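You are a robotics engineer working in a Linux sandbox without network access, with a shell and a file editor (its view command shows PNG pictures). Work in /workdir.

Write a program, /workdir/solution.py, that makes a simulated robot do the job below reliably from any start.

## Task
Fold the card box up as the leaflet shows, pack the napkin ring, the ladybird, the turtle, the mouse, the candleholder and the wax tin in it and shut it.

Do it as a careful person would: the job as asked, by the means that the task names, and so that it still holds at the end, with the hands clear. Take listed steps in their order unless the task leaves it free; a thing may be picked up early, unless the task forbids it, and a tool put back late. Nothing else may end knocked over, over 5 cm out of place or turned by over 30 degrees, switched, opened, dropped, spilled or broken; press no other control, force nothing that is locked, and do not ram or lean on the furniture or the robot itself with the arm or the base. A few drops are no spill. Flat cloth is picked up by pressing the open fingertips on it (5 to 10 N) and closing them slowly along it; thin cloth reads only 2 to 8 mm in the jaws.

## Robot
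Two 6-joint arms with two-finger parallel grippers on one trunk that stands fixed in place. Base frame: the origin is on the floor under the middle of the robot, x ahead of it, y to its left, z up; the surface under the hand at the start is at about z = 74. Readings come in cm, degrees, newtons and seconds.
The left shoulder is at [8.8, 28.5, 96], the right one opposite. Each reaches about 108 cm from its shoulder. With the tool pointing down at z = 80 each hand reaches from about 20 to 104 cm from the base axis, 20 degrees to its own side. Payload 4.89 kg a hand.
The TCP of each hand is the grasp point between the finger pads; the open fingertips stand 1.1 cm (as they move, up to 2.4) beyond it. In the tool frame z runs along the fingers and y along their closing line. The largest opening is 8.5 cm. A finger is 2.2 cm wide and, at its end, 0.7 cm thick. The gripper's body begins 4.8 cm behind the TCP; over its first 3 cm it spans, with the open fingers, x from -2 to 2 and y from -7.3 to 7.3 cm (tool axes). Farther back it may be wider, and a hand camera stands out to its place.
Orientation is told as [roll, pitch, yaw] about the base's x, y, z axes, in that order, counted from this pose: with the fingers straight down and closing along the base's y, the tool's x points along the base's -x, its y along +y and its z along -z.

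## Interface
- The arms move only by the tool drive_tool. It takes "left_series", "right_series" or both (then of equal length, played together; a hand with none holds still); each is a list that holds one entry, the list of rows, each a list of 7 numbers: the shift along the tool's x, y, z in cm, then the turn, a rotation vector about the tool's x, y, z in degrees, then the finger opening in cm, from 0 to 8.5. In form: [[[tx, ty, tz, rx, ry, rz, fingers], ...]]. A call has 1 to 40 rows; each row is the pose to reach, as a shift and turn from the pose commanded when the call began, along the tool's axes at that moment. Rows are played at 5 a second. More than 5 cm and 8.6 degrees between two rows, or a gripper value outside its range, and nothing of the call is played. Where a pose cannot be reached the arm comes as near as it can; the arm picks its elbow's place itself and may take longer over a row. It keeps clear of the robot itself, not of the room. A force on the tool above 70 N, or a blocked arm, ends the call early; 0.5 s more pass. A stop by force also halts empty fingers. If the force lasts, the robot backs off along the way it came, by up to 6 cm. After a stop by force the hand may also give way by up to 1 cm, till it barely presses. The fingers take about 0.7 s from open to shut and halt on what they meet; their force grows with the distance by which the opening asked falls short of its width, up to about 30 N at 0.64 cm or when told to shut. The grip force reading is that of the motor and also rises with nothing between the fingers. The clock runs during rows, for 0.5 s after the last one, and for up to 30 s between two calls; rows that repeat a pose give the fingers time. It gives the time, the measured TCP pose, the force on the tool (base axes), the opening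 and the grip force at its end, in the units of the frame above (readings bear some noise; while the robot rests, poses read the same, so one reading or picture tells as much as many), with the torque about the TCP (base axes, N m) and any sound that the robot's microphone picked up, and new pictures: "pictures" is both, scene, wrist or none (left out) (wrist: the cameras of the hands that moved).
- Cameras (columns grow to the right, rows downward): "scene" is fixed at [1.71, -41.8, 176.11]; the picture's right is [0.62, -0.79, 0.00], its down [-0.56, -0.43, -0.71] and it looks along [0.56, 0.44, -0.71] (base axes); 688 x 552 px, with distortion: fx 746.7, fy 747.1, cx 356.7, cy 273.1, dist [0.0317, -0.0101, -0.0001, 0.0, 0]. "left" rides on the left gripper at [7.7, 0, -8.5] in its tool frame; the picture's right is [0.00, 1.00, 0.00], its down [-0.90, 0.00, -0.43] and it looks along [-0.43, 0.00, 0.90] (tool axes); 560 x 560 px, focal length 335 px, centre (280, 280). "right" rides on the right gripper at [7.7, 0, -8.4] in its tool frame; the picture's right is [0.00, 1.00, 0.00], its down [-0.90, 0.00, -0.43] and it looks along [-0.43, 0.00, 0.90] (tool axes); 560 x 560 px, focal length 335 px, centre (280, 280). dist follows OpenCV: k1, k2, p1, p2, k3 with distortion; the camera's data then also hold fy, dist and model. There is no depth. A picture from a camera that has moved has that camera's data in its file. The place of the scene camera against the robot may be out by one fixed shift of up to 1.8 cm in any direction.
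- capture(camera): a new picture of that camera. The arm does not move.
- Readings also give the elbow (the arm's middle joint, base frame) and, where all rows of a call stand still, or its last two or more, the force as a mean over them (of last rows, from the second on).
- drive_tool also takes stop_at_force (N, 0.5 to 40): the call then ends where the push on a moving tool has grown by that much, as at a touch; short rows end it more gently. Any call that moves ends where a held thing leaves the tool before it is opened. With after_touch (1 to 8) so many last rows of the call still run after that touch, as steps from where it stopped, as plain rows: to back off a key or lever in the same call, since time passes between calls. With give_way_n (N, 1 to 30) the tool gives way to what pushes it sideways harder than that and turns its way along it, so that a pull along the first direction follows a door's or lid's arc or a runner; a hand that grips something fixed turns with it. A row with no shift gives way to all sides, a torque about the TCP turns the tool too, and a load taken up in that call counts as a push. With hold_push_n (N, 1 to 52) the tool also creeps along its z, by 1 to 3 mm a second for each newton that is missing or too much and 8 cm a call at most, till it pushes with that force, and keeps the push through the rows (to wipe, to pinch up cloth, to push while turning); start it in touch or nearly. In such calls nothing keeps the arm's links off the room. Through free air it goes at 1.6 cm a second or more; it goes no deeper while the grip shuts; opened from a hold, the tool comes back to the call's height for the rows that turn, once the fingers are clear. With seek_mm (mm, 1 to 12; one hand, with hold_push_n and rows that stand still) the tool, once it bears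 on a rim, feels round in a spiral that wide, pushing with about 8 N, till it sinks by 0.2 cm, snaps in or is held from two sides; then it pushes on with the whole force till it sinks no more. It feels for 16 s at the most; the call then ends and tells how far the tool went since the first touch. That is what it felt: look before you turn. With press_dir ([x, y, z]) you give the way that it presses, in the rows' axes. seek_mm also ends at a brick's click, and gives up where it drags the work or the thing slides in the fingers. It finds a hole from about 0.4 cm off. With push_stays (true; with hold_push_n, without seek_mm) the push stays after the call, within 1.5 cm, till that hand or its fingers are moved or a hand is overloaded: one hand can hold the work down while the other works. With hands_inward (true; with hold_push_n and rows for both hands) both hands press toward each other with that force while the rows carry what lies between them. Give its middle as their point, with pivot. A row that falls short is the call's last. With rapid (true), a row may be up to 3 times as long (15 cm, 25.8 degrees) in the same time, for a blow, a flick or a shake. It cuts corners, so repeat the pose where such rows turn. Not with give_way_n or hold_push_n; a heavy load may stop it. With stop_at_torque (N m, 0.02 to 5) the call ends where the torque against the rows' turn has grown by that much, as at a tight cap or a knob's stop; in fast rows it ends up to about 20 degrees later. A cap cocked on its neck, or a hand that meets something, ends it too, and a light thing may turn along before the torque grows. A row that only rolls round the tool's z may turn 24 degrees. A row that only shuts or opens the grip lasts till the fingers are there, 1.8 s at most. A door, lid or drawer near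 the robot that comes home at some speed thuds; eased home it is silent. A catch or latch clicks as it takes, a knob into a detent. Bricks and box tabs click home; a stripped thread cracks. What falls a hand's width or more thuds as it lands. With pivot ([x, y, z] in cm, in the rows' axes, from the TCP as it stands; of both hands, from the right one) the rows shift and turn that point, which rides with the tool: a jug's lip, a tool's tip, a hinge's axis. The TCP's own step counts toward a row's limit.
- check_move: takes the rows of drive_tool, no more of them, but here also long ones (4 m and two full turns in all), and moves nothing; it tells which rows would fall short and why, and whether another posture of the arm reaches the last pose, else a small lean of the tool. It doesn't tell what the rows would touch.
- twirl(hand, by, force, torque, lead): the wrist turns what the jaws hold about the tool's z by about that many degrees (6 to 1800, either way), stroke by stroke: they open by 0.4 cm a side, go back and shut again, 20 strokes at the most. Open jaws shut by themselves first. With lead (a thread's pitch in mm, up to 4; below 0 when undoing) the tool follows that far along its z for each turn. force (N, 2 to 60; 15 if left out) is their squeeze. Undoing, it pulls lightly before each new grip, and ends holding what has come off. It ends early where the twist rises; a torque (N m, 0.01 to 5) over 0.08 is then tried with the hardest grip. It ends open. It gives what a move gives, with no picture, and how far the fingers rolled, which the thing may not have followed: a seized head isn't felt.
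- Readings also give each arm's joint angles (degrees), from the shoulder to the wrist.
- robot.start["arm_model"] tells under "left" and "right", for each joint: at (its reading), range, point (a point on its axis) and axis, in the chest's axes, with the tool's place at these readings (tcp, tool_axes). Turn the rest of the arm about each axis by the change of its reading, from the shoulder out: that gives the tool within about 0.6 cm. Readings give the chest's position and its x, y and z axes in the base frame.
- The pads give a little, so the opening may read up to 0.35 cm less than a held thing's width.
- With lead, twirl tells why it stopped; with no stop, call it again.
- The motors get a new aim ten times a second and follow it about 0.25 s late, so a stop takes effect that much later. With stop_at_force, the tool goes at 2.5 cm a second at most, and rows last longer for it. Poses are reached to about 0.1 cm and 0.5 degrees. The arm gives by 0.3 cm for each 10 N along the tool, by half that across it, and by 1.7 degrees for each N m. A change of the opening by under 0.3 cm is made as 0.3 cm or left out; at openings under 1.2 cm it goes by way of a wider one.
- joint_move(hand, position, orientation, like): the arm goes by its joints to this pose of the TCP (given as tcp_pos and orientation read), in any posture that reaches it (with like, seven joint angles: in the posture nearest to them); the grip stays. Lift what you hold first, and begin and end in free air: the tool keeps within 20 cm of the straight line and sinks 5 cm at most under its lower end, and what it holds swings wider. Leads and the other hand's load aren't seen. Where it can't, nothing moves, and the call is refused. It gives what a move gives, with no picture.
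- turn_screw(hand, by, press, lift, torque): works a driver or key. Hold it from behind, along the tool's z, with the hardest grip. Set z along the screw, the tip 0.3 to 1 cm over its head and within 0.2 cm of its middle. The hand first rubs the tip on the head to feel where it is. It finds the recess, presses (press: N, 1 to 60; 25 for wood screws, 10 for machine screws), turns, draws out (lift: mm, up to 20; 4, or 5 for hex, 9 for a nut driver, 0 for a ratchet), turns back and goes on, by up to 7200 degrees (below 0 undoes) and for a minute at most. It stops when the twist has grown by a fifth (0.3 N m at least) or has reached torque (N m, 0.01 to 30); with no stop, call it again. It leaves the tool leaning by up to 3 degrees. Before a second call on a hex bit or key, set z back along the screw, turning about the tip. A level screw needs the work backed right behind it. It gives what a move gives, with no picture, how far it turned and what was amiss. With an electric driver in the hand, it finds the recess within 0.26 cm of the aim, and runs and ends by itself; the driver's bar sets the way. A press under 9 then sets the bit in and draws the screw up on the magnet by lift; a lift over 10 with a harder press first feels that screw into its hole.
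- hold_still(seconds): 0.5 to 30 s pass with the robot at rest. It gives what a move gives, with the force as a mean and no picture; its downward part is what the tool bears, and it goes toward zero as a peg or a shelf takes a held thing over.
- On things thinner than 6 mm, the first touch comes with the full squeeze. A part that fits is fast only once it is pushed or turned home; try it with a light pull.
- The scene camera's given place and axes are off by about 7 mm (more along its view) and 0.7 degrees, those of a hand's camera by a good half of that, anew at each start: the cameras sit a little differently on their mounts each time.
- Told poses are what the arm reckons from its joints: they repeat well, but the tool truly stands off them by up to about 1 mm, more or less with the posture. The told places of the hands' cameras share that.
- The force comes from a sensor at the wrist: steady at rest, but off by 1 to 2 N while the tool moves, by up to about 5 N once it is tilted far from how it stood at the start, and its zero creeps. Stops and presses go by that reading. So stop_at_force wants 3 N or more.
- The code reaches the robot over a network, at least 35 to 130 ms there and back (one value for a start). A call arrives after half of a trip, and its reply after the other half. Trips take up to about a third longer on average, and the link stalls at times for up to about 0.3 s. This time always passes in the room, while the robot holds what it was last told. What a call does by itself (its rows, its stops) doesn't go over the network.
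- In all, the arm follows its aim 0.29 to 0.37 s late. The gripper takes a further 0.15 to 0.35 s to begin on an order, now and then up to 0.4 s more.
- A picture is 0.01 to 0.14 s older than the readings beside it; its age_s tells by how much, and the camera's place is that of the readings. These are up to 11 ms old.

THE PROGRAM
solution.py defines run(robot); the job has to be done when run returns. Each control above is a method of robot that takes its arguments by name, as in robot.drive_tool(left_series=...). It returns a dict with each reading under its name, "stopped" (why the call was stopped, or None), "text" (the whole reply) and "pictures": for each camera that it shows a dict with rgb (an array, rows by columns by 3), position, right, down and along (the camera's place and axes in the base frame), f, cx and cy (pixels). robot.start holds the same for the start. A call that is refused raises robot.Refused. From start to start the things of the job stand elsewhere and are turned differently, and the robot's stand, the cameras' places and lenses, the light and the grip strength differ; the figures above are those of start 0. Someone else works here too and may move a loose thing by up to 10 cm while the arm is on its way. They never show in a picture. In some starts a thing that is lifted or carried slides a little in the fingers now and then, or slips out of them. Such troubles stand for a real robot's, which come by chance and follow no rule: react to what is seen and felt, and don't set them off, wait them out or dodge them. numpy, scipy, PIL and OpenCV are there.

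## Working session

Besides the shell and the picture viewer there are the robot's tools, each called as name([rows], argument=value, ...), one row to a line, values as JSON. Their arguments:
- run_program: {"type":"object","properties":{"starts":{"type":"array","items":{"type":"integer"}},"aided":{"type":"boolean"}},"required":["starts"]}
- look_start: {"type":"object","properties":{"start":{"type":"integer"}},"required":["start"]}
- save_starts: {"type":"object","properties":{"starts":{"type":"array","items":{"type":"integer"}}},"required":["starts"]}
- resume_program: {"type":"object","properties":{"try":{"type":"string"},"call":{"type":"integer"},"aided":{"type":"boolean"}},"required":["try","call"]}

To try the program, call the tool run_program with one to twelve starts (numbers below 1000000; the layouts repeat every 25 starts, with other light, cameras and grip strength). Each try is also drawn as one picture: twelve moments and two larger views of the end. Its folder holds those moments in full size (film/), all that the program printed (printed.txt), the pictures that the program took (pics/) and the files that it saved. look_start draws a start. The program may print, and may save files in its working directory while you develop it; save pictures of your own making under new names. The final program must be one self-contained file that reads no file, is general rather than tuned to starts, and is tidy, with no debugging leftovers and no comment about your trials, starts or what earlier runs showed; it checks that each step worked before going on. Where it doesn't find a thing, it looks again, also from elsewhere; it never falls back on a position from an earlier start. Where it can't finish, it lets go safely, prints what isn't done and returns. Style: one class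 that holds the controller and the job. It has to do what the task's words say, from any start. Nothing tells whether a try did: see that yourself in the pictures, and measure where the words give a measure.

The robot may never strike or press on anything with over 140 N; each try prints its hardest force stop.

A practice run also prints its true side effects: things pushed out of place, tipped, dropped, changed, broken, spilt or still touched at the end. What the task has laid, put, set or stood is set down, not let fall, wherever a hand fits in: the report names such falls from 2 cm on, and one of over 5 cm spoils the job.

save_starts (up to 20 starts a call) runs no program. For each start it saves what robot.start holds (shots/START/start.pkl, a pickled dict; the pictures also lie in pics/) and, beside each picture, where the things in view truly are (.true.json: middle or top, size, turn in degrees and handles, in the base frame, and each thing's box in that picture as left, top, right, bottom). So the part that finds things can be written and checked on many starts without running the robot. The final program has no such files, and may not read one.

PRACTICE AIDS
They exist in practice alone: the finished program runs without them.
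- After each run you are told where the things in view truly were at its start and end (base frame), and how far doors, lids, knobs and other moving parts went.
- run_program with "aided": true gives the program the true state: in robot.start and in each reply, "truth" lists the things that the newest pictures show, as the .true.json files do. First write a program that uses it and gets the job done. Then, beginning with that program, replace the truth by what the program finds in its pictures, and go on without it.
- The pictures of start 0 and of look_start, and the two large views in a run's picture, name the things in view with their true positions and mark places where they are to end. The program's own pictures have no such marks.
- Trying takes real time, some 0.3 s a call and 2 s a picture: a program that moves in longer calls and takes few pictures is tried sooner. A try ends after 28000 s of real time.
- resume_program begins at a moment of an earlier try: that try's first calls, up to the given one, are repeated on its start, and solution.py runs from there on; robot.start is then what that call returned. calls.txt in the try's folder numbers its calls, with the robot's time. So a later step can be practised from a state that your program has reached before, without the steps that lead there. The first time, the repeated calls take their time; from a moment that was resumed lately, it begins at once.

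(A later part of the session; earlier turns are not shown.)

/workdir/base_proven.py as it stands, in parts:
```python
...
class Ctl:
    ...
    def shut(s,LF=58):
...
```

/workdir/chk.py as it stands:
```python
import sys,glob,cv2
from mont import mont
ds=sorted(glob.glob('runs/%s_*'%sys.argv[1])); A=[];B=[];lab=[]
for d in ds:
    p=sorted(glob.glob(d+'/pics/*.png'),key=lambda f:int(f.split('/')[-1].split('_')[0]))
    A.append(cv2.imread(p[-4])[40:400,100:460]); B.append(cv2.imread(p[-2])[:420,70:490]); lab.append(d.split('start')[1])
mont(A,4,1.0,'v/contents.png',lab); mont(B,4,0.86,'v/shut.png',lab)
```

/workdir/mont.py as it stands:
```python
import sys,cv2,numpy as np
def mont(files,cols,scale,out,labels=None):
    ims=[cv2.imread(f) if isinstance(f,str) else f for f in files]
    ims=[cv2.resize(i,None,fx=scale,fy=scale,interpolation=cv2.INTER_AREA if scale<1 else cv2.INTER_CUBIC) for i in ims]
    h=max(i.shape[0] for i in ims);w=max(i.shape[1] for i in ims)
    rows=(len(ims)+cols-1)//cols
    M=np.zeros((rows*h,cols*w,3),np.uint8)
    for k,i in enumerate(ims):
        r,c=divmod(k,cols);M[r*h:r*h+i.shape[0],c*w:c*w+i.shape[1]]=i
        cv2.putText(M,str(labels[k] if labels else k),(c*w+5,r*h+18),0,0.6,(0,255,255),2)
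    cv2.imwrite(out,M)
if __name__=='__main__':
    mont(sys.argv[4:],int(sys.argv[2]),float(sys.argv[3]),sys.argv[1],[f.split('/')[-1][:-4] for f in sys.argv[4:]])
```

run_program(starts=[112,113,114,115,116,117,118,119,120,121,122,123], aided=false)

```text
start 112: the program ran to its end; ended at 1012 s after 441 calls; force stops 0; side effects: none; picture: runs/067_start112/film.png
truly, at the start (base frame, cm): card box middle [80.4, 9.1, 74.1], turned -1.0 degrees; napkin ring middle [84.5, -16.5, 75.0], turned 4.0 degrees; card box inside top [80.4, 9.2, 74.3], turned -1.0 degrees; ladybird middle [82.9, -24.9, 74.9], turned -73.0 degrees; turtle middle [103.0, -0.8, 74.9], turned -39.0 degrees; mouse middle [92.3, -23.2, 75.0], turned 148.0 degrees; candleholder middle [74.4, -24.2, 75.0], turned 23.0 degrees; wax tin middle [110.3, -23.8, 74.9], turned -23.0 degrees; card box left back ear middle [69.0, 20.2, 74.1], turned to 0.0 degrees (shut 90.0, open 0.0); card box left side middle [68.8, 9.2, 74.1], turned to -0.0 degrees (shut 90.0, open 0.0); card box left lid wing middle [70.1, 31.2, 74.1], turned to 0.0 degrees (shut 90.0, open 0.0); tray middle [84.0, -39.5, 75.2], turned -90.0 degrees; card box left front ear middle [68.7, -2.0, 74.1], turned to -0.0 degrees (shut 90.0, open 0.0); card box back wall middle [80.5, 20.1, 74.1], turned to -0.0 degrees (shut 90.0, open 0.0); card box lid middle [80.7, 30.7, 74.1], turned to 0.0 degrees (shut 90.0, open 0.0); card box front wall middle [80.2, -2.0, 74.1], turned to -0.0 degrees (shut 90.0, open 0.0)
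truly, at the end (base frame, cm): tray middle [84.0, -39.5, 75.2], turned -90.0 degrees; card box wall top middle [78.6, -3.4, 79.0], turned to 83.1 degrees (shut 90.0, open 0.0); card box front wall middle [78.6, -3.7, 76.6], turned to 89.4 degrees (shut 90.0, open 0.0); card box inner wall middle [78.6, -3.0, 76.7], turned to 96.0 degrees (shut 90.0, open 0.0); card box lid flap middle [78.6, -2.6, 77.0], turned to 87.0 degrees (shut 90.0, open 0.0)
truly, parts that move: card box left back ear turns from 90 (shut) to 0 (open) degrees: 0 at the start, -71.4 to 159.3 on the way, 89.4 at the end; card box left side turns from 90 (shut) to 0 (open) degrees: -0 at the start, -0.1 to 158.6 on the way, 90 at the end; card box left lid wing turns from 90 (shut) to 0 (open) degrees: 0 at the start, 0 to 158.2 on the way, 91.6 at the end; card box left front ear turns from 90 (shut) to 0 (open) degrees: -0 at the start, -71.4 to 156.5 on the way, 89.6 at the end; card box back wall turns from 90 (shut) to 0 (open) degrees: -0 at the start, -0.2 to 90.5 on the way, 87.4 at the end; card box lid turns from 90 (shut) to 0 (open) degrees: 0 at the start, -0.3 to 92.6 on the way, 92.6 at the end; card box front wall turns from 90 (shut) to 0 (open) degrees: -0 at the start, -0.1 to 90.6 on the way, 89.4 at the end; card box inner wall turns from 90 (shut) to 0 (open) degrees: 0 at the start, 0 to 109.4 on the way, 96 at the end
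The box is packed and shut.

start 113: the program ran to its end; ended at 1046 s after 469 calls; force stops 0; side effects: none; picture: runs/067_start113/film.png
truly, at the start (base frame, cm): card box middle [79.5, 12.1, 74.1], turned 6.0 degrees; napkin ring middle [82.4, -25.5, 75.0], turned 179.0 degrees; card box inside top [79.5, 12.3, 74.3], turned 6.0 degrees; ladybird middle [70.7, -15.5, 74.9], turned 25.0 degrees; turtle middle [86.5, -18.7, 74.9], turned 11.0 degrees; mouse middle [100.5, -25.3, 75.0], turned -162.0 degrees; candleholder middle [87.4, -12.8, 75.0], turned -96.0 degrees; wax tin middle [94.9, -16.5, 74.9], turned -22.0 degrees; tray middle [74.0, -39.5, 75.2], turned -90.0 degrees; card box left lid wing middle [66.6, 32.7, 74.1], turned to 0.0 degrees (shut 90.0, open 0.0); card box left back ear middle [66.8, 21.7, 74.1], turned to 0.0 degrees (shut 90.0, open 0.0); card box lid middle [77.1, 33.6, 74.1], turned to 0.0 degrees (shut 90.0, open 0.0); card box back wall middle [78.3, 23.1, 74.1], turned to -0.0 degrees (shut 90.0, open 0.0); card box left side middle [68.0, 10.8, 74.1], turned to 0.0 degrees (shut 90.0, open 0.0); card box lid flap middle [76.0, 43.6, 74.1], turned to 0.0 degrees (shut 90.0, open 0.0); card box inner wall middle [81.4, -4.3, 74.1], turned to 0.0 degrees (shut 90.0, open 0.0)
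truly, at the end (base frame, cm): tray middle [74.0, -39.5, 75.2], turned -90.0 degrees; card box wall top middle [69.0, 1.4, 79.0], turned to 84.1 degrees (shut 90.0, open 0.0); card box front wall middle [69.0, 1.1, 76.6], turned to 89.4 degrees (shut 90.0, open 0.0); card box back wall middle [68.9, 18.5, 76.6], turned to 87.4 degrees (shut 90.0, open 0.0); card box inner wall middle [69.0, 1.8, 76.7], turned to 95.0 degrees (shut 90.0, open 0.0)
truly, parts that move: card box left lid wing turns from 90 (shut) to 0 (open) degrees: 0 at the start, 0 to 161.8 on the way, 93.4 at the end; card box left back ear turns from 90 (shut) to 0 (open) degrees: 0 at the start, -73.8 to 157 on the way, 89.4 at the end; card box lid turns from 90 (shut) to 0 (open) degrees: 0 at the start, -0.5 to 92.7 on the way, 92.7 at the end; card box back wall turns from 90 (shut) to 0 (open) degrees: -0 at the start, -0.2 to 90.5 on the way, 87.4 at the end; card box left side turns from 90 (shut) to 0 (open) degrees: 0 at the start, 0 to 159.4 on the way, 89.8 at the end; card box lid flap turns from 90 (shut) to 0 (open) degrees: 0 at the start, 0 to 102.7 on the way, 86.9 at the end; card box inner wall turns from 90 (shut) to 0 (open) degrees: 0 at the start, 0 to 108.1 on the way, 95 at the end; card box right back ear turns from 90 (shut) to 0 (open) degrees: 0 at the start, -59.6 to 151.5 on the way, 89.4 at the end
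Trying to pack the wax tin: the wax tin is not properly in the fingers.
The box is packed and shut.

start 114: the program ran to its end; ended at 1023 s after 468 calls; force stops 0; side effects: none; picture: runs/067_start114/film.png
truly, at the start (base frame, cm): card box middle [79.3, 12.4, 74.1], turned -6.0 degrees; napkin ring middle [81.1, -16.4, 75.0], turned 125.0 degrees; card box inside top [79.3, 12.6, 74.3], turned -6.0 degrees; ladybird middle [78.0, -25.3, 74.9], turned -106.0 degrees; turtle middle [87.9, -33.6, 74.9], turned 176.0 degrees; mouse middle [99.0, -27.4, 75.0], turned -169.0 degrees; candleholder middle [66.6, -9.9, 75.0], turned 33.0 degrees; wax tin middle [88.4, -13.3, 74.9], turned 110.0 degrees; tray middle [74.0, -39.5, 75.2], turned -90.0 degrees; card box left side middle [67.8, 13.7, 74.1], turned to 0.0 degrees (shut 90.0, open 0.0); card box left front ear middle [66.6, 2.5, 74.1], turned to -0.0 degrees (shut 90.0, open 0.0); card box left back ear middle [69.0, 24.6, 74.1], turned to 0.0 degrees (shut 90.0, open 0.0); card box left lid wing middle [71.1, 35.4, 74.1], turned to 0.0 degrees (shut 90.0, open 0.0); card box front wall middle [78.1, 1.4, 74.1], turned to -0.0 degrees (shut 90.0, open 0.0); card box back wall middle [80.5, 23.4, 74.1], turned to -0.0 degrees (shut 90.0, open 0.0); card box wall top middle [77.8, -1.3, 74.1], turned to -0.0 degrees (shut 90.0, open 0.0)
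truly, at the end (base frame, cm): tray middle [74.0, -39.5, 75.2], turned -90.0 degrees; card box wall top middle [69.1, 1.3, 79.0], turned to 86.2 degrees (shut 90.0, open 0.0); card box front wall middle [69.1, 1.0, 76.6], turned to 89.4 degrees (shut 90.0, open 0.0); card box back wall middle [69.1, 18.5, 76.6], turned to 87.4 degrees (shut 90.0, open 0.0); card box inner wall middle [69.1, 1.7, 76.6], turned to 93.0 degrees (shut 90.0, open 0.0)
truly, parts that move: card box left side turns from 90 (shut) to 0 (open) degrees: 0 at the start, 0 to 159.1 on the way, 89.9 at the end; card box left front ear turns from 90 (shut) to 0 (open) degrees: -0 at the start, -72.9 to 156.2 on the way, 89.6 at the end; card box left back ear turns from 90 (shut) to 0 (open) degrees: 0 at the start, -72.8 to 157.5 on the way, 89.4 at the end; card box left lid wing turns from 90 (shut) to 0 (open) degrees: 0 at the start, 0 to 159.5 on the way, 91.9 at the end; card box front wall turns from 90 (shut) to 0 (open) degrees: -0 at the start, -0.1 to 90.5 on the way, 89.4 at the end; card box back wall turns from 90 (shut) to 0 (open) degrees: -0 at the start, -0.2 to 90.5 on the way, 87.4 at the end; card box wall top turns from 90 (shut) to 0 (open) degrees: -0 at the start, -0.2 to 98.4 on the way, 86.2 at the end; card box lid turns from 90 (shut) to 0 (open) degrees: 0 at the start, -0.4 to 92.7 on the way, 92.7 at the end
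Trying to pack the mouse: stopped in row 33 (right hand): the held thing left the tool; the commanded pose is now the measured one.
The box is packed and shut.

start 115: the program ran to its end; ended at 1047 s after 472 calls; force stops 0; side effects: none; picture: runs/067_start115/film.png
truly, at the start (base frame, cm): card box middle [79.8, 25.3, 74.1], turned 13.0 degrees; napkin ring middle [66.6, -11.0, 75.0], turned 62.0 degrees; card box inside top [79.7, 25.5, 74.3], turned 13.0 degrees; ladybird middle [90.8, -7.4, 74.9], turned -25.0 degrees; turtle middle [95.8, 4.9, 74.9], turned -114.0 degrees; mouse middle [81.8, -3.4, 75.0], turned -53.0 degrees; candleholder middle [85.4, -18.9, 75.0], turned -145.0 degrees; wax tin middle [70.5, -1.3, 74.9], turned -67.0 degrees; card box left back ear middle [66.1, 33.5, 74.1], turned to 0.0 degrees (shut 90.0, open 0.0); card box left side middle [68.5, 22.8, 74.1], turned to 0.0 degrees (shut 90.0, open 0.0); card box left lid wing middle [64.6, 44.4, 74.1], turned to 0.0 degrees (shut 90.0, open 0.0); card box back wall middle [77.3, 36.1, 74.1], turned to -0.0 degrees (shut 90.0, open 0.0); card box left front ear middle [71.0, 11.8, 74.1], turned to -0.0 degrees (shut 90.0, open 0.0); tray middle [74.0, -24.5, 75.2], turned -90.0 degrees; card box lid middle [75.0, 46.4, 74.1], turned to 0.0 degrees (shut 90.0, open 0.0); card box front wall middle [82.2, 14.5, 74.1], turned to -0.0 degrees (shut 90.0, open 0.0)
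truly, at the end (base frame, cm): tray middle [74.0, -24.5, 75.2], turned -90.0 degrees; card box back wall middle [69.0, 22.6, 76.6], turned to 87.4 degrees (shut 90.0, open 0.0)
truly, parts that move: card box left back ear turns from 90 (shut) to 0 (open) degrees: 0 at the start, -72.5 to 156.7 on the way, 89.4 at the end; card box left side turns from 90 (shut) to 0 (open) degrees: 0 at the start, 0 to 159 on the way, 89.8 at the end; card box left lid wing turns from 90 (shut) to 0 (open) degrees: 0 at the start, -0.1 to 160.1 on the way, 92.8 at the end; card box back wall turns from 90 (shut) to 0 (open) degrees: -0 at the start, -0.2 to 90.5 on the way, 87.4 at the end; card box left front ear turns from 90 (shut) to 0 (open) degrees: -0 at the start, -72.6 to 155.6 on the way, 89.6 at the end; card box lid turns from 90 (shut) to 0 (open) degrees: 0 at the start, -0.5 to 92.6 on the way, 92.6 at the end; card box front wall turns from 90 (shut) to 0 (open) degrees: -0 at the start, -0.1 to 90.5 on the way, 89.4 at the end; card box right side turns from 90 (shut) to 0 (open) degrees: 0 at the start, 0 to 157.7 on the way, 90 at the end
The box is packed and shut.

start 116: the program ran to its end; ended at 1244 s after 598 calls; force stops 0; side effects: none; picture: runs/067_start116/film.png
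truly, at the start (base frame, cm): card box middle [84.4, 24.1, 74.1], turned 34.0 degrees; napkin ring middle [96.8, -8.6, 75.0], turned -41.0 degrees; card box inside top [84.3, 24.2, 74.3], turned 34.0 degrees; ladybird middle [74.3, -11.5, 74.9], turned -47.0 degrees; turtle middle [67.4, 9.4, 74.9], turned -96.0 degrees; mouse middle [85.4, -8.7, 75.0], turned 37.0 degrees; candleholder middle [75.2, 6.0, 75.0], turned 134.0 degrees; wax tin middle [74.5, -4.0, 74.9], turned 163.0 degrees; card box left lid wing middle [63.4, 36.5, 74.1], turned to 0.0 degrees (shut 90.0, open 0.0); card box left back ear middle [68.6, 26.9, 74.1], turned to 0.0 degrees (shut 90.0, open 0.0); tray middle [74.0, -24.5, 75.2], turned -90.0 degrees; card box lid middle [72.4, 42.1, 74.1], turned to 0.0 degrees (shut 90.0, open 0.0); card box back wall middle [78.2, 33.3, 74.1], turned to -0.0 degrees (shut 90.0, open 0.0); card box lid flap middle [66.8, 50.5, 74.1], turned to 0.0 degrees (shut 90.0, open 0.0); card box left side middle [74.7, 17.7, 74.1], turned to 0.0 degrees (shut 90.0, open 0.0); card box right lid wing middle [81.0, 48.2, 74.1], turned to 0.0 degrees (shut 90.0, open 0.0)
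truly, at the end (base frame, cm): tray middle [74.0, -24.5, 75.2], turned -90.0 degrees; card box back wall middle [69.0, 20.6, 76.6], turned to 87.3 degrees (shut 90.0, open 0.0)
truly, parts that move: card box left lid wing turns from 90 (shut) to 0 (open) degrees: 0 at the start, 0 to 157.6 on the way, 90.8 at the end; card box left back ear turns from 90 (shut) to 0 (open) degrees: 0 at the start, -70.9 to 162.8 on the way, 89.4 at the end; card box lid turns from 90 (shut) to 0 (open) degrees: 0 at the start, -0.5 to 92.6 on the way, 92.6 at the end; card box back wall turns from 90 (shut) to 0 (open) degrees: -0 at the start, -0.2 to 90.6 on the way, 87.3 at the end; card box lid flap turns from 90 (shut) to 0 (open) degrees: 0 at the start, 0 to 103.3 on the way, 87 at the end; card box left side turns from 90 (shut) to 0 (open) degrees: 0 at the start, 0 to 158.5 on the way, 89.8 at the end; card box right lid wing turns from 90 (shut) to 0 (open) degrees: 0 at the start, 0 to 157.4 on the way, 90.7 at the end; card box front wall turns from 90 (shut) to 0 (open) degrees: -0 at the start, -0.1 to 90.6 on the way, 89.4 at the end
Trying to stand the near side up: the candleholder is not properly in the fingers.
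Trying to roll the front wall over: the front wall does not stay up (0 tabs heard).
The box is packed and shut.

start 117: the program ran to its end; ended at 1093 s after 515 calls; force stops 0; side effects: none; picture: runs/067_start117/film.png
truly, at the start (base frame, cm): card box middle [78.7, 22.1, 74.1], turned 28.0 degrees; napkin ring middle [99.8, -23.6, 75.0], turned 30.0 degrees; card box inside top [78.7, 22.3, 74.3], turned 28.0 degrees; ladybird middle [82.9, -13.4, 74.9], turned 2.0 degrees; turtle middle [89.9, -1.2, 74.9], turned -100.0 degrees; mouse middle [70.2, -10.1, 75.0], turned 176.0 degrees; candleholder middle [96.9, -5.8, 75.0], turned 157.0 degrees; wax tin middle [81.0, -6.9, 74.9], turned -130.0 degrees; card box left back ear middle [63.4, 26.6, 74.1], turned to 0.0 degrees (shut 90.0, open 0.0); card box left side middle [68.5, 16.8, 74.1], turned to 0.0 degrees (shut 90.0, open 0.0); tray middle [79.0, -29.5, 75.2], turned -90.0 degrees; card box left lid wing middle [59.2, 36.7, 74.1], turned to 0.0 degrees (shut 90.0, open 0.0); card box back wall middle [73.6, 32.0, 74.1], turned to -0.0 degrees (shut 90.0, open 0.0); card box left front ear middle [73.7, 6.8, 74.1], turned to -0.0 degrees (shut 90.0, open 0.0); card box lid middle [68.7, 41.3, 74.1], turned to -0.0 degrees (shut 90.0, open 0.0); card box front wall middle [83.9, 12.3, 74.1], turned to -0.0 degrees (shut 90.0, open 0.0)
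truly, at the end (base frame, cm): tray middle [79.0, -29.5, 75.2], turned -90.0 degrees; card box back wall middle [73.4, 20.7, 76.6], turned to 87.4 degrees (shut 90.0, open 0.0)
truly, parts that move: card box left back ear turns from 90 (shut) to 0 (open) degrees: 0 at the start, -70.6 to 153.6 on the way, 89.4 at the end; card box left side turns from 90 (shut) to 0 (open) degrees: 0 at the start, 0 to 158.4 on the way, 89.8 at the end; card box left lid wing turns from 90 (shut) to 0 (open) degrees: 0 at the start, 0 to 158.8 on the way, 91.7 at the end; card box back wall turns from 90 (shut) to 0 (open) degrees: -0 at the start, -0.2 to 90.5 on the way, 87.4 at the end; card box left front ear turns from 90 (shut) to 0 (open) degrees: -0 at the start, -70.6 to 154.2 on the way, 89.6 at the end; card box lid turns from 90 (shut) to 0 (open) degrees: -0 at the start, -0.3 to 92.7 on the way, 92.7 at the end; card box front wall turns from 90 (shut) to 0 (open) degrees: -0 at the start, -0.1 to 90.5 on the way, 89.4 at the end; card box right side turns from 90 (shut) to 0 (open) degrees: 0 at the start, 0 to 157.3 on the way, 90.2 at the end
Trying to pack the mouse: the mouse is not properly in the fingers.
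The box is packed and shut.

start 118: the program ran to its end; ended at 1041 s after 462 calls; force stops 0; side effects: none; picture: runs/067_start118/film.png
truly, at the start (base frame, cm): card box middle [78.0, 4.9, 74.1], turned -18.0 degrees; napkin ring middle [69.8, -18.2, 75.0], turned 31.0 degrees; card box inside top [78.0, 5.1, 74.3], turned -18.0 degrees; ladybird middle [71.9, -29.7, 74.9], turned 35.0 degrees; turtle middle [96.4, -3.9, 74.9], turned 64.0 degrees; mouse middle [94.5, -14.1, 75.0], turned -95.0 degrees; candleholder middle [79.4, -23.4, 75.0], turned 140.0 degrees; wax tin middle [87.4, -28.1, 74.9], turned 126.0 degrees; tray middle [79.0, -39.5, 75.2], turned -90.0 degrees; card box left back ear middle [70.3, 18.9, 74.1], turned to 0.0 degrees (shut 90.0, open 0.0); card box left side middle [67.0, 8.4, 74.1], turned to 0.0 degrees (shut 90.0, open 0.0); card box left lid wing middle [74.6, 29.0, 74.1], turned to 0.0 degrees (shut 90.0, open 0.0); card box left front ear middle [63.6, -2.3, 74.1], turned to -0.0 degrees (shut 90.0, open 0.0); card box back wall middle [81.3, 15.5, 74.1], turned to -0.0 degrees (shut 90.0, open 0.0); card box lid middle [84.5, 25.5, 74.1], turned to 0.0 degrees (shut 90.0, open 0.0); card box front wall middle [74.6, -5.6, 74.1], turned to -0.0 degrees (shut 90.0, open 0.0)
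truly, at the end (base frame, cm): tray middle [79.0, -39.5, 75.2], turned -90.0 degrees; card box wall top middle [73.5, 1.6, 79.0], turned to 86.5 degrees (shut 90.0, open 0.0)
truly, parts that move: card box left back ear turns from 90 (shut) to 0 (open) degrees: 0 at the start, -72.3 to 162.7 on the way, 89.4 at the end; card box left side turns from 90 (shut) to 0 (open) degrees: 0 at the start, 0 to 158.9 on the way, 90.1 at the end; card box left lid wing turns from 90 (shut) to 0 (open) degrees: 0 at the start, 0 to 159.4 on the way, 91.9 at the end; card box left front ear turns from 90 (shut) to 0 (open) degrees: -0 at the start, -72.3 to 157.7 on the way, 89.6 at the end; card box back wall turns from 90 (shut) to 0 (open) degrees: -0 at the start, -0.2 to 90.6 on the way, 87.4 at the end; card box lid turns from 90 (shut) to 0 (open) degrees: 0 at the start, -0.2 to 92.7 on the way, 92.7 at the end; card box front wall turns from 90 (shut) to 0 (open) degrees: -0 at the start, -0.1 to 90.6 on the way, 89.4 at the end; card box inner wall turns from 90 (shut) to 0 (open) degrees: 0 at the start, 0 to 108.6 on the way, 92.6 at the end
Trying to pack the wax tin: the wax tin is not properly in the fingers.
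The box is packed and shut.

start 119: the program ran to its end; ended at 1080 s after 501 calls; force stops 0; side effects: none; picture: runs/067_start119/film.png
truly, at the start (base frame, cm): card box middle [80.5, 17.2, 74.1], turned -4.0 degrees; napkin ring middle [68.4, -23.8, 75.0], turned -29.0 degrees; card box inside top [80.5, 17.3, 74.3], turned -4.0 degrees; ladybird middle [64.4, 2.4, 74.9], turned -171.0 degrees; turtle middle [81.3, -16.7, 74.9], turned 172.0 degrees; mouse middle [102.1, -18.1, 75.0], turned -5.0 degrees; candleholder middle [70.5, -13.5, 75.0], turned -162.0 degrees; wax tin middle [66.5, -5.3, 74.9], turned -99.0 degrees; card box left back ear middle [69.8, 29.0, 74.1], turned to 0.0 degrees (shut 90.0, open 0.0); card box left side middle [69.0, 18.0, 74.1], turned to 0.0 degrees (shut 90.0, open 0.0); card box left lid wing middle [71.6, 39.8, 74.1], turned to 0.0 degrees (shut 90.0, open 0.0); card box left front ear middle [68.1, 6.8, 74.1], turned to -0.0 degrees (shut 90.0, open 0.0); card box back wall middle [81.3, 28.2, 74.1], turned to -0.0 degrees (shut 90.0, open 0.0); card box lid middle [82.1, 38.7, 74.1], turned to 0.0 degrees (shut 90.0, open 0.0); tray middle [74.0, -34.5, 75.2], turned -90.0 degrees; card box front wall middle [79.7, 6.1, 74.1], turned to -0.0 degrees (shut 90.0, open 0.0)
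truly, at the end (base frame, cm): tray middle [74.0, -34.5, 75.2], turned -90.0 degrees; card box wall top middle [69.1, 1.4, 79.0], turned to 84.2 degrees (shut 90.0, open 0.0); card box front wall middle [69.1, 1.0, 76.6], turned to 89.4 degrees (shut 90.0, open 0.0); card box back wall middle [69.2, 18.5, 76.6], turned to 87.3 degrees (shut 90.0, open 0.0); card box inner wall middle [69.1, 1.8, 76.7], turned to 94.9 degrees (shut 90.0, open 0.0)
truly, parts that move: card box left back ear turns from 90 (shut) to 0 (open) degrees: 0 at the start, -72.3 to 159.5 on the way, 89.4 at the end; card box left side turns from 90 (shut) to 0 (open) degrees: 0 at the start, 0 to 159 on the way, 90.1 at the end; card box left lid wing turns from 90 (shut) to 0 (open) degrees: 0 at the start, 0 to 157.4 on the way, 90.6 at the end; card box left front ear turns from 90 (shut) to 0 (open) degrees: -0 at the start, -72.4 to 155.3 on the way, 89.6 at the end; card box back wall turns from 90 (shut) to 0 (open) degrees: -0 at the start, -0.2 to 90.5 on the way, 87.3 at the end; card box lid turns from 90 (shut) to 0 (open) degrees: 0 at the start, -0.5 to 92.7 on the way, 92.7 at the end; card box front wall turns from 90 (shut) to 0 (open) degrees: -0 at the start, -0.1 to 90.6 on the way, 89.4 at the end; card box right back ear turns from 90 (shut) to 0 (open) degrees: 0 at the start, -67.6 to 152.4 on the way, 89.4 at the end
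Trying to pack the napkin ring: the napkin ring is not properly in the fingers.
The box is packed and shut.

start 120: the program ran to its end; ended at 1087 s after 501 calls; force stops 0; side effects: none; picture: runs/067_start120/film.png
truly, at the start (base frame, cm): card box middle [74.0, 5.7, 74.1], turned 22.0 degrees; napkin ring middle [96.2, -22.6, 75.0], turned -117.0 degrees; card box inside top [73.9, 5.8, 74.3], turned 22.0 degrees; ladybird middle [79.4, -26.1, 74.9], turned -130.0 degrees; turtle middle [65.3, -41.7, 74.9], turned -108.0 degrees; mouse middle [83.2, -18.0, 75.0], turned -175.0 degrees; candleholder middle [100.0, -30.9, 75.0], turned -115.0 degrees; wax tin middle [68.0, -20.2, 74.9], turned -20.0 degrees; card box left back ear middle [59.1, 11.5, 74.1], turned to 0.0 degrees (shut 90.0, open 0.0); card box left lid wing middle [55.9, 22.0, 74.1], turned to 0.0 degrees (shut 90.0, open 0.0); card box left side middle [63.3, 1.3, 74.1], turned to 0.0 degrees (shut 90.0, open 0.0); card box back wall middle [69.8, 15.9, 74.1], turned to -0.0 degrees (shut 90.0, open 0.0); card box lid middle [65.8, 25.7, 74.1], turned to -0.0 degrees (shut 90.0, open 0.0); card box left front ear middle [67.5, -9.1, 74.1], turned to -0.0 degrees (shut 90.0, open 0.0); card box lid flap middle [62.0, 35.0, 74.1], turned to 0.0 degrees (shut 90.0, open 0.0); card box right back ear middle [80.5, 20.2, 74.1], turned to 0.0 degrees (shut 90.0, open 0.0)
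truly, at the end (base frame, cm): tray middle [74.0, -44.5, 75.2], turned -90.0 degrees; card box wall top middle [69.1, 1.3, 79.0], turned to 82.5 degrees (shut 90.0, open 0.0); card box front wall middle [69.1, 1.0, 76.6], turned to 89.4 degrees (shut 90.0, open 0.0); card box back wall middle [68.6, 18.4, 76.6], turned to 88.0 degrees (shut 90.0, open 0.0); card box inner wall middle [69.0, 1.7, 76.7], turned to 96.6 degrees (shut 90.0, open 0.0)
truly, parts that move: card box left back ear turns from 90 (shut) to 0 (open) degrees: 0 at the start, -72.5 to 157.5 on the way, 89.8 at the end; card box left lid wing turns from 90 (shut) to 0 (open) degrees: 0 at the start, -0.3 to 159.3 on the way, 92.4 at the end; card box left side turns from 90 (shut) to 0 (open) degrees: 0 at the start, -0.2 to 159 on the way, 89.8 at the end; card box back wall turns from 90 (shut) to 0 (open) degrees: -0 at the start, -0.2 to 90.5 on the way, 88 at the end; card box lid turns from 90 (shut) to 0 (open) degrees: -0 at the start, -0.2 to 92 on the way, 92 at the end; card box left front ear turns from 90 (shut) to 0 (open) degrees: -0 at the start, -72.5 to 156.2 on the way, 89.6 at the end; card box lid flap turns from 90 (shut) to 0 (open) degrees: 0 at the start, -0.1 to 104 on the way, 87.7 at the end; card box right back ear turns from 90 (shut) to 0 (open) degrees: 0 at the start, -49.3 to 155 on the way, 89.4 at the end
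Trying to stand the far side up: the flap slipped off the fingers.
Trying to pack the ladybird: the ladybird is not properly in the fingers.
The box is packed and shut.

start 121: the program ran to its end; ended at 977 s after 455 calls; force stops 0; side effects: none; picture: runs/067_start121/film.png
truly, at the start (base frame, cm): card box middle [79.5, 23.3, 74.1], turned -7.0 degrees; napkin ring middle [85.6, -1.4, 75.0], turned -88.0 degrees; card box inside top [79.5, 23.4, 74.3], turned -7.0 degrees; ladybird middle [69.7, -1.5, 74.9], turned -30.0 degrees; turtle middle [60.5, -25.0, 74.9], turned 105.0 degrees; mouse middle [81.3, -11.9, 75.0], turned 111.0 degrees; candleholder middle [88.1, -24.8, 75.0], turned 57.0 degrees; wax tin middle [68.0, -10.5, 74.9], turned -123.0 degrees; tray middle [74.0, -34.5, 75.2], turned -90.0 degrees; card box left side middle [68.0, 24.7, 74.1], turned to 0.0 degrees (shut 90.0, open 0.0); card box left front ear middle [66.6, 13.5, 74.1], turned to -0.0 degrees (shut 90.0, open 0.0); card box left back ear middle [69.4, 35.6, 74.1], turned to 0.0 degrees (shut 90.0, open 0.0); card box front wall middle [78.1, 12.3, 74.1], turned to -0.0 degrees (shut 90.0, open 0.0); card box wall top middle [77.8, 9.6, 74.1], turned to -0.0 degrees (shut 90.0, open 0.0); card box back wall middle [80.8, 34.3, 74.1], turned to -0.0 degrees (shut 90.0, open 0.0); card box left lid wing middle [71.7, 46.3, 74.1], turned to 0.0 degrees (shut 90.0, open 0.0)
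truly, at the end (base frame, cm): tray middle [74.0, -34.5, 75.2], turned -90.0 degrees; card box back wall middle [68.9, 22.4, 76.6], turned to 87.3 degrees (shut 90.0, open 0.0)
truly, parts that move: card box left side turns from 90 (shut) to 0 (open) degrees: 0 at the start, 0 to 159 on the way, 90 at the end; card box left front ear turns from 90 (shut) to 0 (open) degrees: -0 at the start, -72.6 to 155.6 on the way, 89.6 at the end; card box left back ear turns from 90 (shut) to 0 (open) degrees: 0 at the start, -72.6 to 155.6 on the way, 89.4 at the end; card box front wall turns from 90 (shut) to 0 (open) degrees: -0 at the start, -0.1 to 90.6 on the way, 89.4 at the end; card box wall top turns from 90 (shut) to 0 (open) degrees: -0 at the start, -0.1 to 98.5 on the way, 82.2 at the end; card box back wall turns from 90 (shut) to 0 (open) degrees: -0 at the start, -0.1 to 90.5 on the way, 87.3 at the end; card box left lid wing turns from 90 (shut) to 0 (open) degrees: 0 at the start, 0 to 159 on the way, 91.8 at the end; card box right side turns from 90 (shut) to 0 (open) degrees: 0 at the start, 0 to 155.6 on the way, 90.1 at the end
Trying to pack the turtle: stopped in row 11 (right hand): the held thing left the tool; the commanded pose is now the measured one.
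The box is packed and shut.

start 122: the program ran to its end; ended at 1040 s after 468 calls; force stops 0; side effects: none; picture: runs/067_start122/film.png
truly, at the start (base frame, cm): card box middle [83.1, 11.3, 74.1], turned 4.0 degrees; napkin ring middle [64.6, -3.1, 75.0], turned -136.0 degrees; card box inside top [83.1, 11.4, 74.3], turned 4.0 degrees; ladybird middle [89.0, -23.9, 74.9], turned 144.0 degrees; turtle middle [68.5, -23.0, 74.9], turned 179.0 degrees; mouse middle [78.2, -19.6, 75.0], turned 147.0 degrees; candleholder middle [78.7, -11.9, 75.0], turned -4.0 degrees; wax tin middle [66.7, -17.0, 74.9], turned -97.0 degrees; tray middle [74.0, -34.5, 75.2], turned -90.0 degrees; card box left back ear middle [70.8, 21.4, 74.1], turned to 0.0 degrees (shut 90.0, open 0.0); card box left side middle [71.6, 10.4, 74.1], turned to 0.0 degrees (shut 90.0, open 0.0); card box left lid wing middle [71.0, 32.4, 74.1], turned to 0.0 degrees (shut 90.0, open 0.0); card box left front ear middle [72.4, -0.8, 74.1], turned to -0.0 degrees (shut 90.0, open 0.0); card box back wall middle [82.3, 22.3, 74.1], turned to -0.0 degrees (shut 90.0, open 0.0); card box lid middle [81.6, 32.8, 74.1], turned to 0.0 degrees (shut 90.0, open 0.0); card box front wall middle [83.9, 0.2, 74.1], turned to -0.0 degrees (shut 90.0, open 0.0)
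truly, at the end (base frame, cm): tray middle [74.0, -34.5, 75.2], turned -90.0 degrees; card box back wall middle [68.8, 20.4, 76.6], turned to 87.3 degrees (shut 90.0, open 0.0)
truly, parts that move: card box left back ear turns from 90 (shut) to 0 (open) degrees: 0 at the start, -71.5 to 161.3 on the way, 89.4 at the end; card box left side turns from 90 (shut) to 0 (open) degrees: 0 at the start, 0 to 158.7 on the way, 89.4 at the end; card box left lid wing turns from 90 (shut) to 0 (open) degrees: 0 at the start, 0 to 158.6 on the way, 91.9 at the end; card box left front ear turns from 90 (shut) to 0 (open) degrees: -0 at the start, -71.6 to 155.4 on the way, 89.6 at the end; card box back wall turns from 90 (shut) to 0 (open) degrees: -0 at the start, -0.2 to 90.6 on the way, 87.3 at the end; card box lid turns from 90 (shut) to 0 (open) degrees: 0 at the start, -0.2 to 92.2 on the way, 92.2 at the end; card box front wall turns from 90 (shut) to 0 (open) degrees: -0 at the start, -0.1 to 90.5 on the way, 89.5 at the end; card box inner wall turns from 90 (shut) to 0 (open) degrees: 0 at the start, 0 to 109 on the way, 97.3 at the end
Trying to pack the turtle: the turtle is not properly in the fingers.
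The box is packed and shut.

start 123: the program ran to its end; ended at 1028 s after 459 calls; force stops 0; side effects: none; picture: runs/067_start123/film.png
truly, at the start (base frame, cm): card box middle [80.8, 12.2, 74.1], turned -2.0 degrees; napkin ring middle [79.5, -14.6, 75.0], turned 170.0 degrees; card box inside top [80.8, 12.3, 74.3], turned -2.0 degrees; ladybird middle [64.5, -21.2, 74.9], turned -174.0 degrees; turtle middle [96.9, -27.5, 74.9], turned -61.0 degrees; mouse middle [66.9, -9.9, 75.0], turned 34.0 degrees; candleholder middle [84.7, -30.0, 75.0], turned -27.0 degrees; wax tin middle [78.3, -21.8, 74.9], turned 16.0 degrees; card box left back ear middle [69.7, 23.7, 74.1], turned to 0.0 degrees (shut 90.0, open 0.0); card box left lid wing middle [71.2, 34.5, 74.1], turned to 0.0 degrees (shut 90.0, open 0.0); card box left side middle [69.3, 12.6, 74.1], turned to 0.0 degrees (shut 90.0, open 0.0); card box back wall middle [81.3, 23.2, 74.1], turned to -0.0 degrees (shut 90.0, open 0.0); card box lid middle [81.7, 33.8, 74.1], turned to 0.0 degrees (shut 90.0, open 0.0); card box left front ear middle [68.8, 1.4, 74.1], turned to -0.0 degrees (shut 90.0, open 0.0); card box lid flap middle [82.2, 43.9, 74.1], turned to 0.0 degrees (shut 90.0, open 0.0); card box right back ear middle [92.8, 22.7, 74.1], turned to 0.0 degrees (shut 90.0, open 0.0)
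truly, at the end (base frame, cm): tray middle [74.0, -39.5, 75.2], turned -90.0 degrees; card box wall top middle [69.1, 1.4, 79.0], turned to 82.6 degrees (shut 90.0, open 0.0); card box front wall middle [69.1, 1.1, 76.6], turned to 89.4 degrees (shut 90.0, open 0.0); card box back wall middle [69.0, 18.6, 76.6], turned to 87.3 degrees (shut 90.0, open 0.0); card box inner wall middle [69.1, 1.8, 76.7], turned to 96.5 degrees (shut 90.0, open 0.0)
truly, parts that move: card box left back ear turns from 90 (shut) to 0 (open) degrees: 0 at the start, -73.4 to 159.4 on the way, 89.4 at the end; card box left lid wing turns from 90 (shut) to 0 (open) degrees: 0 at the start, 0 to 159 on the way, 91.6 at the end; card box left side turns from 90 (shut) to 0 (open) degrees: 0 at the start, 0 to 159.3 on the way, 89.9 at the end; card box back wall turns from 90 (shut) to 0 (open) degrees: -0 at the start, -0.2 to 90.5 on the way, 87.3 at the end; card box lid turns from 90 (shut) to 0 (open) degrees: 0 at the start, -0.4 to 92.6 on the way, 92.6 at the end; card box left front ear turns from 90 (shut) to 0 (open) degrees: -0 at the start, -73.4 to 155.5 on the way, 89.6 at the end; card box lid flap turns from 90 (shut) to 0 (open) degrees: 0 at the start, -0.1 to 104.3 on the way, 87 at the end; card box right back ear turns from 90 (shut) to 0 (open) degrees: 0 at the start, -68.1 to 151 on the way, 89.4 at the end
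The box is packed and shut.
```

```bash
cd /workdir && cp solution.py final_067.py; python3 chk.py 067; python3 -c "
import cv2,numpy as np
a=cv2.imread('v/contents.png');b=cv2.imread('v/shut.png')
cv2.imwrite('v/both.png',np.hstack([cv2.resize(a,(900,675),interpolation=cv2.INTER_AREA),cv2.resize(b,(900,675),interpolation=cv2.INTER_AREA)]))"
```

```text
(no output)
```

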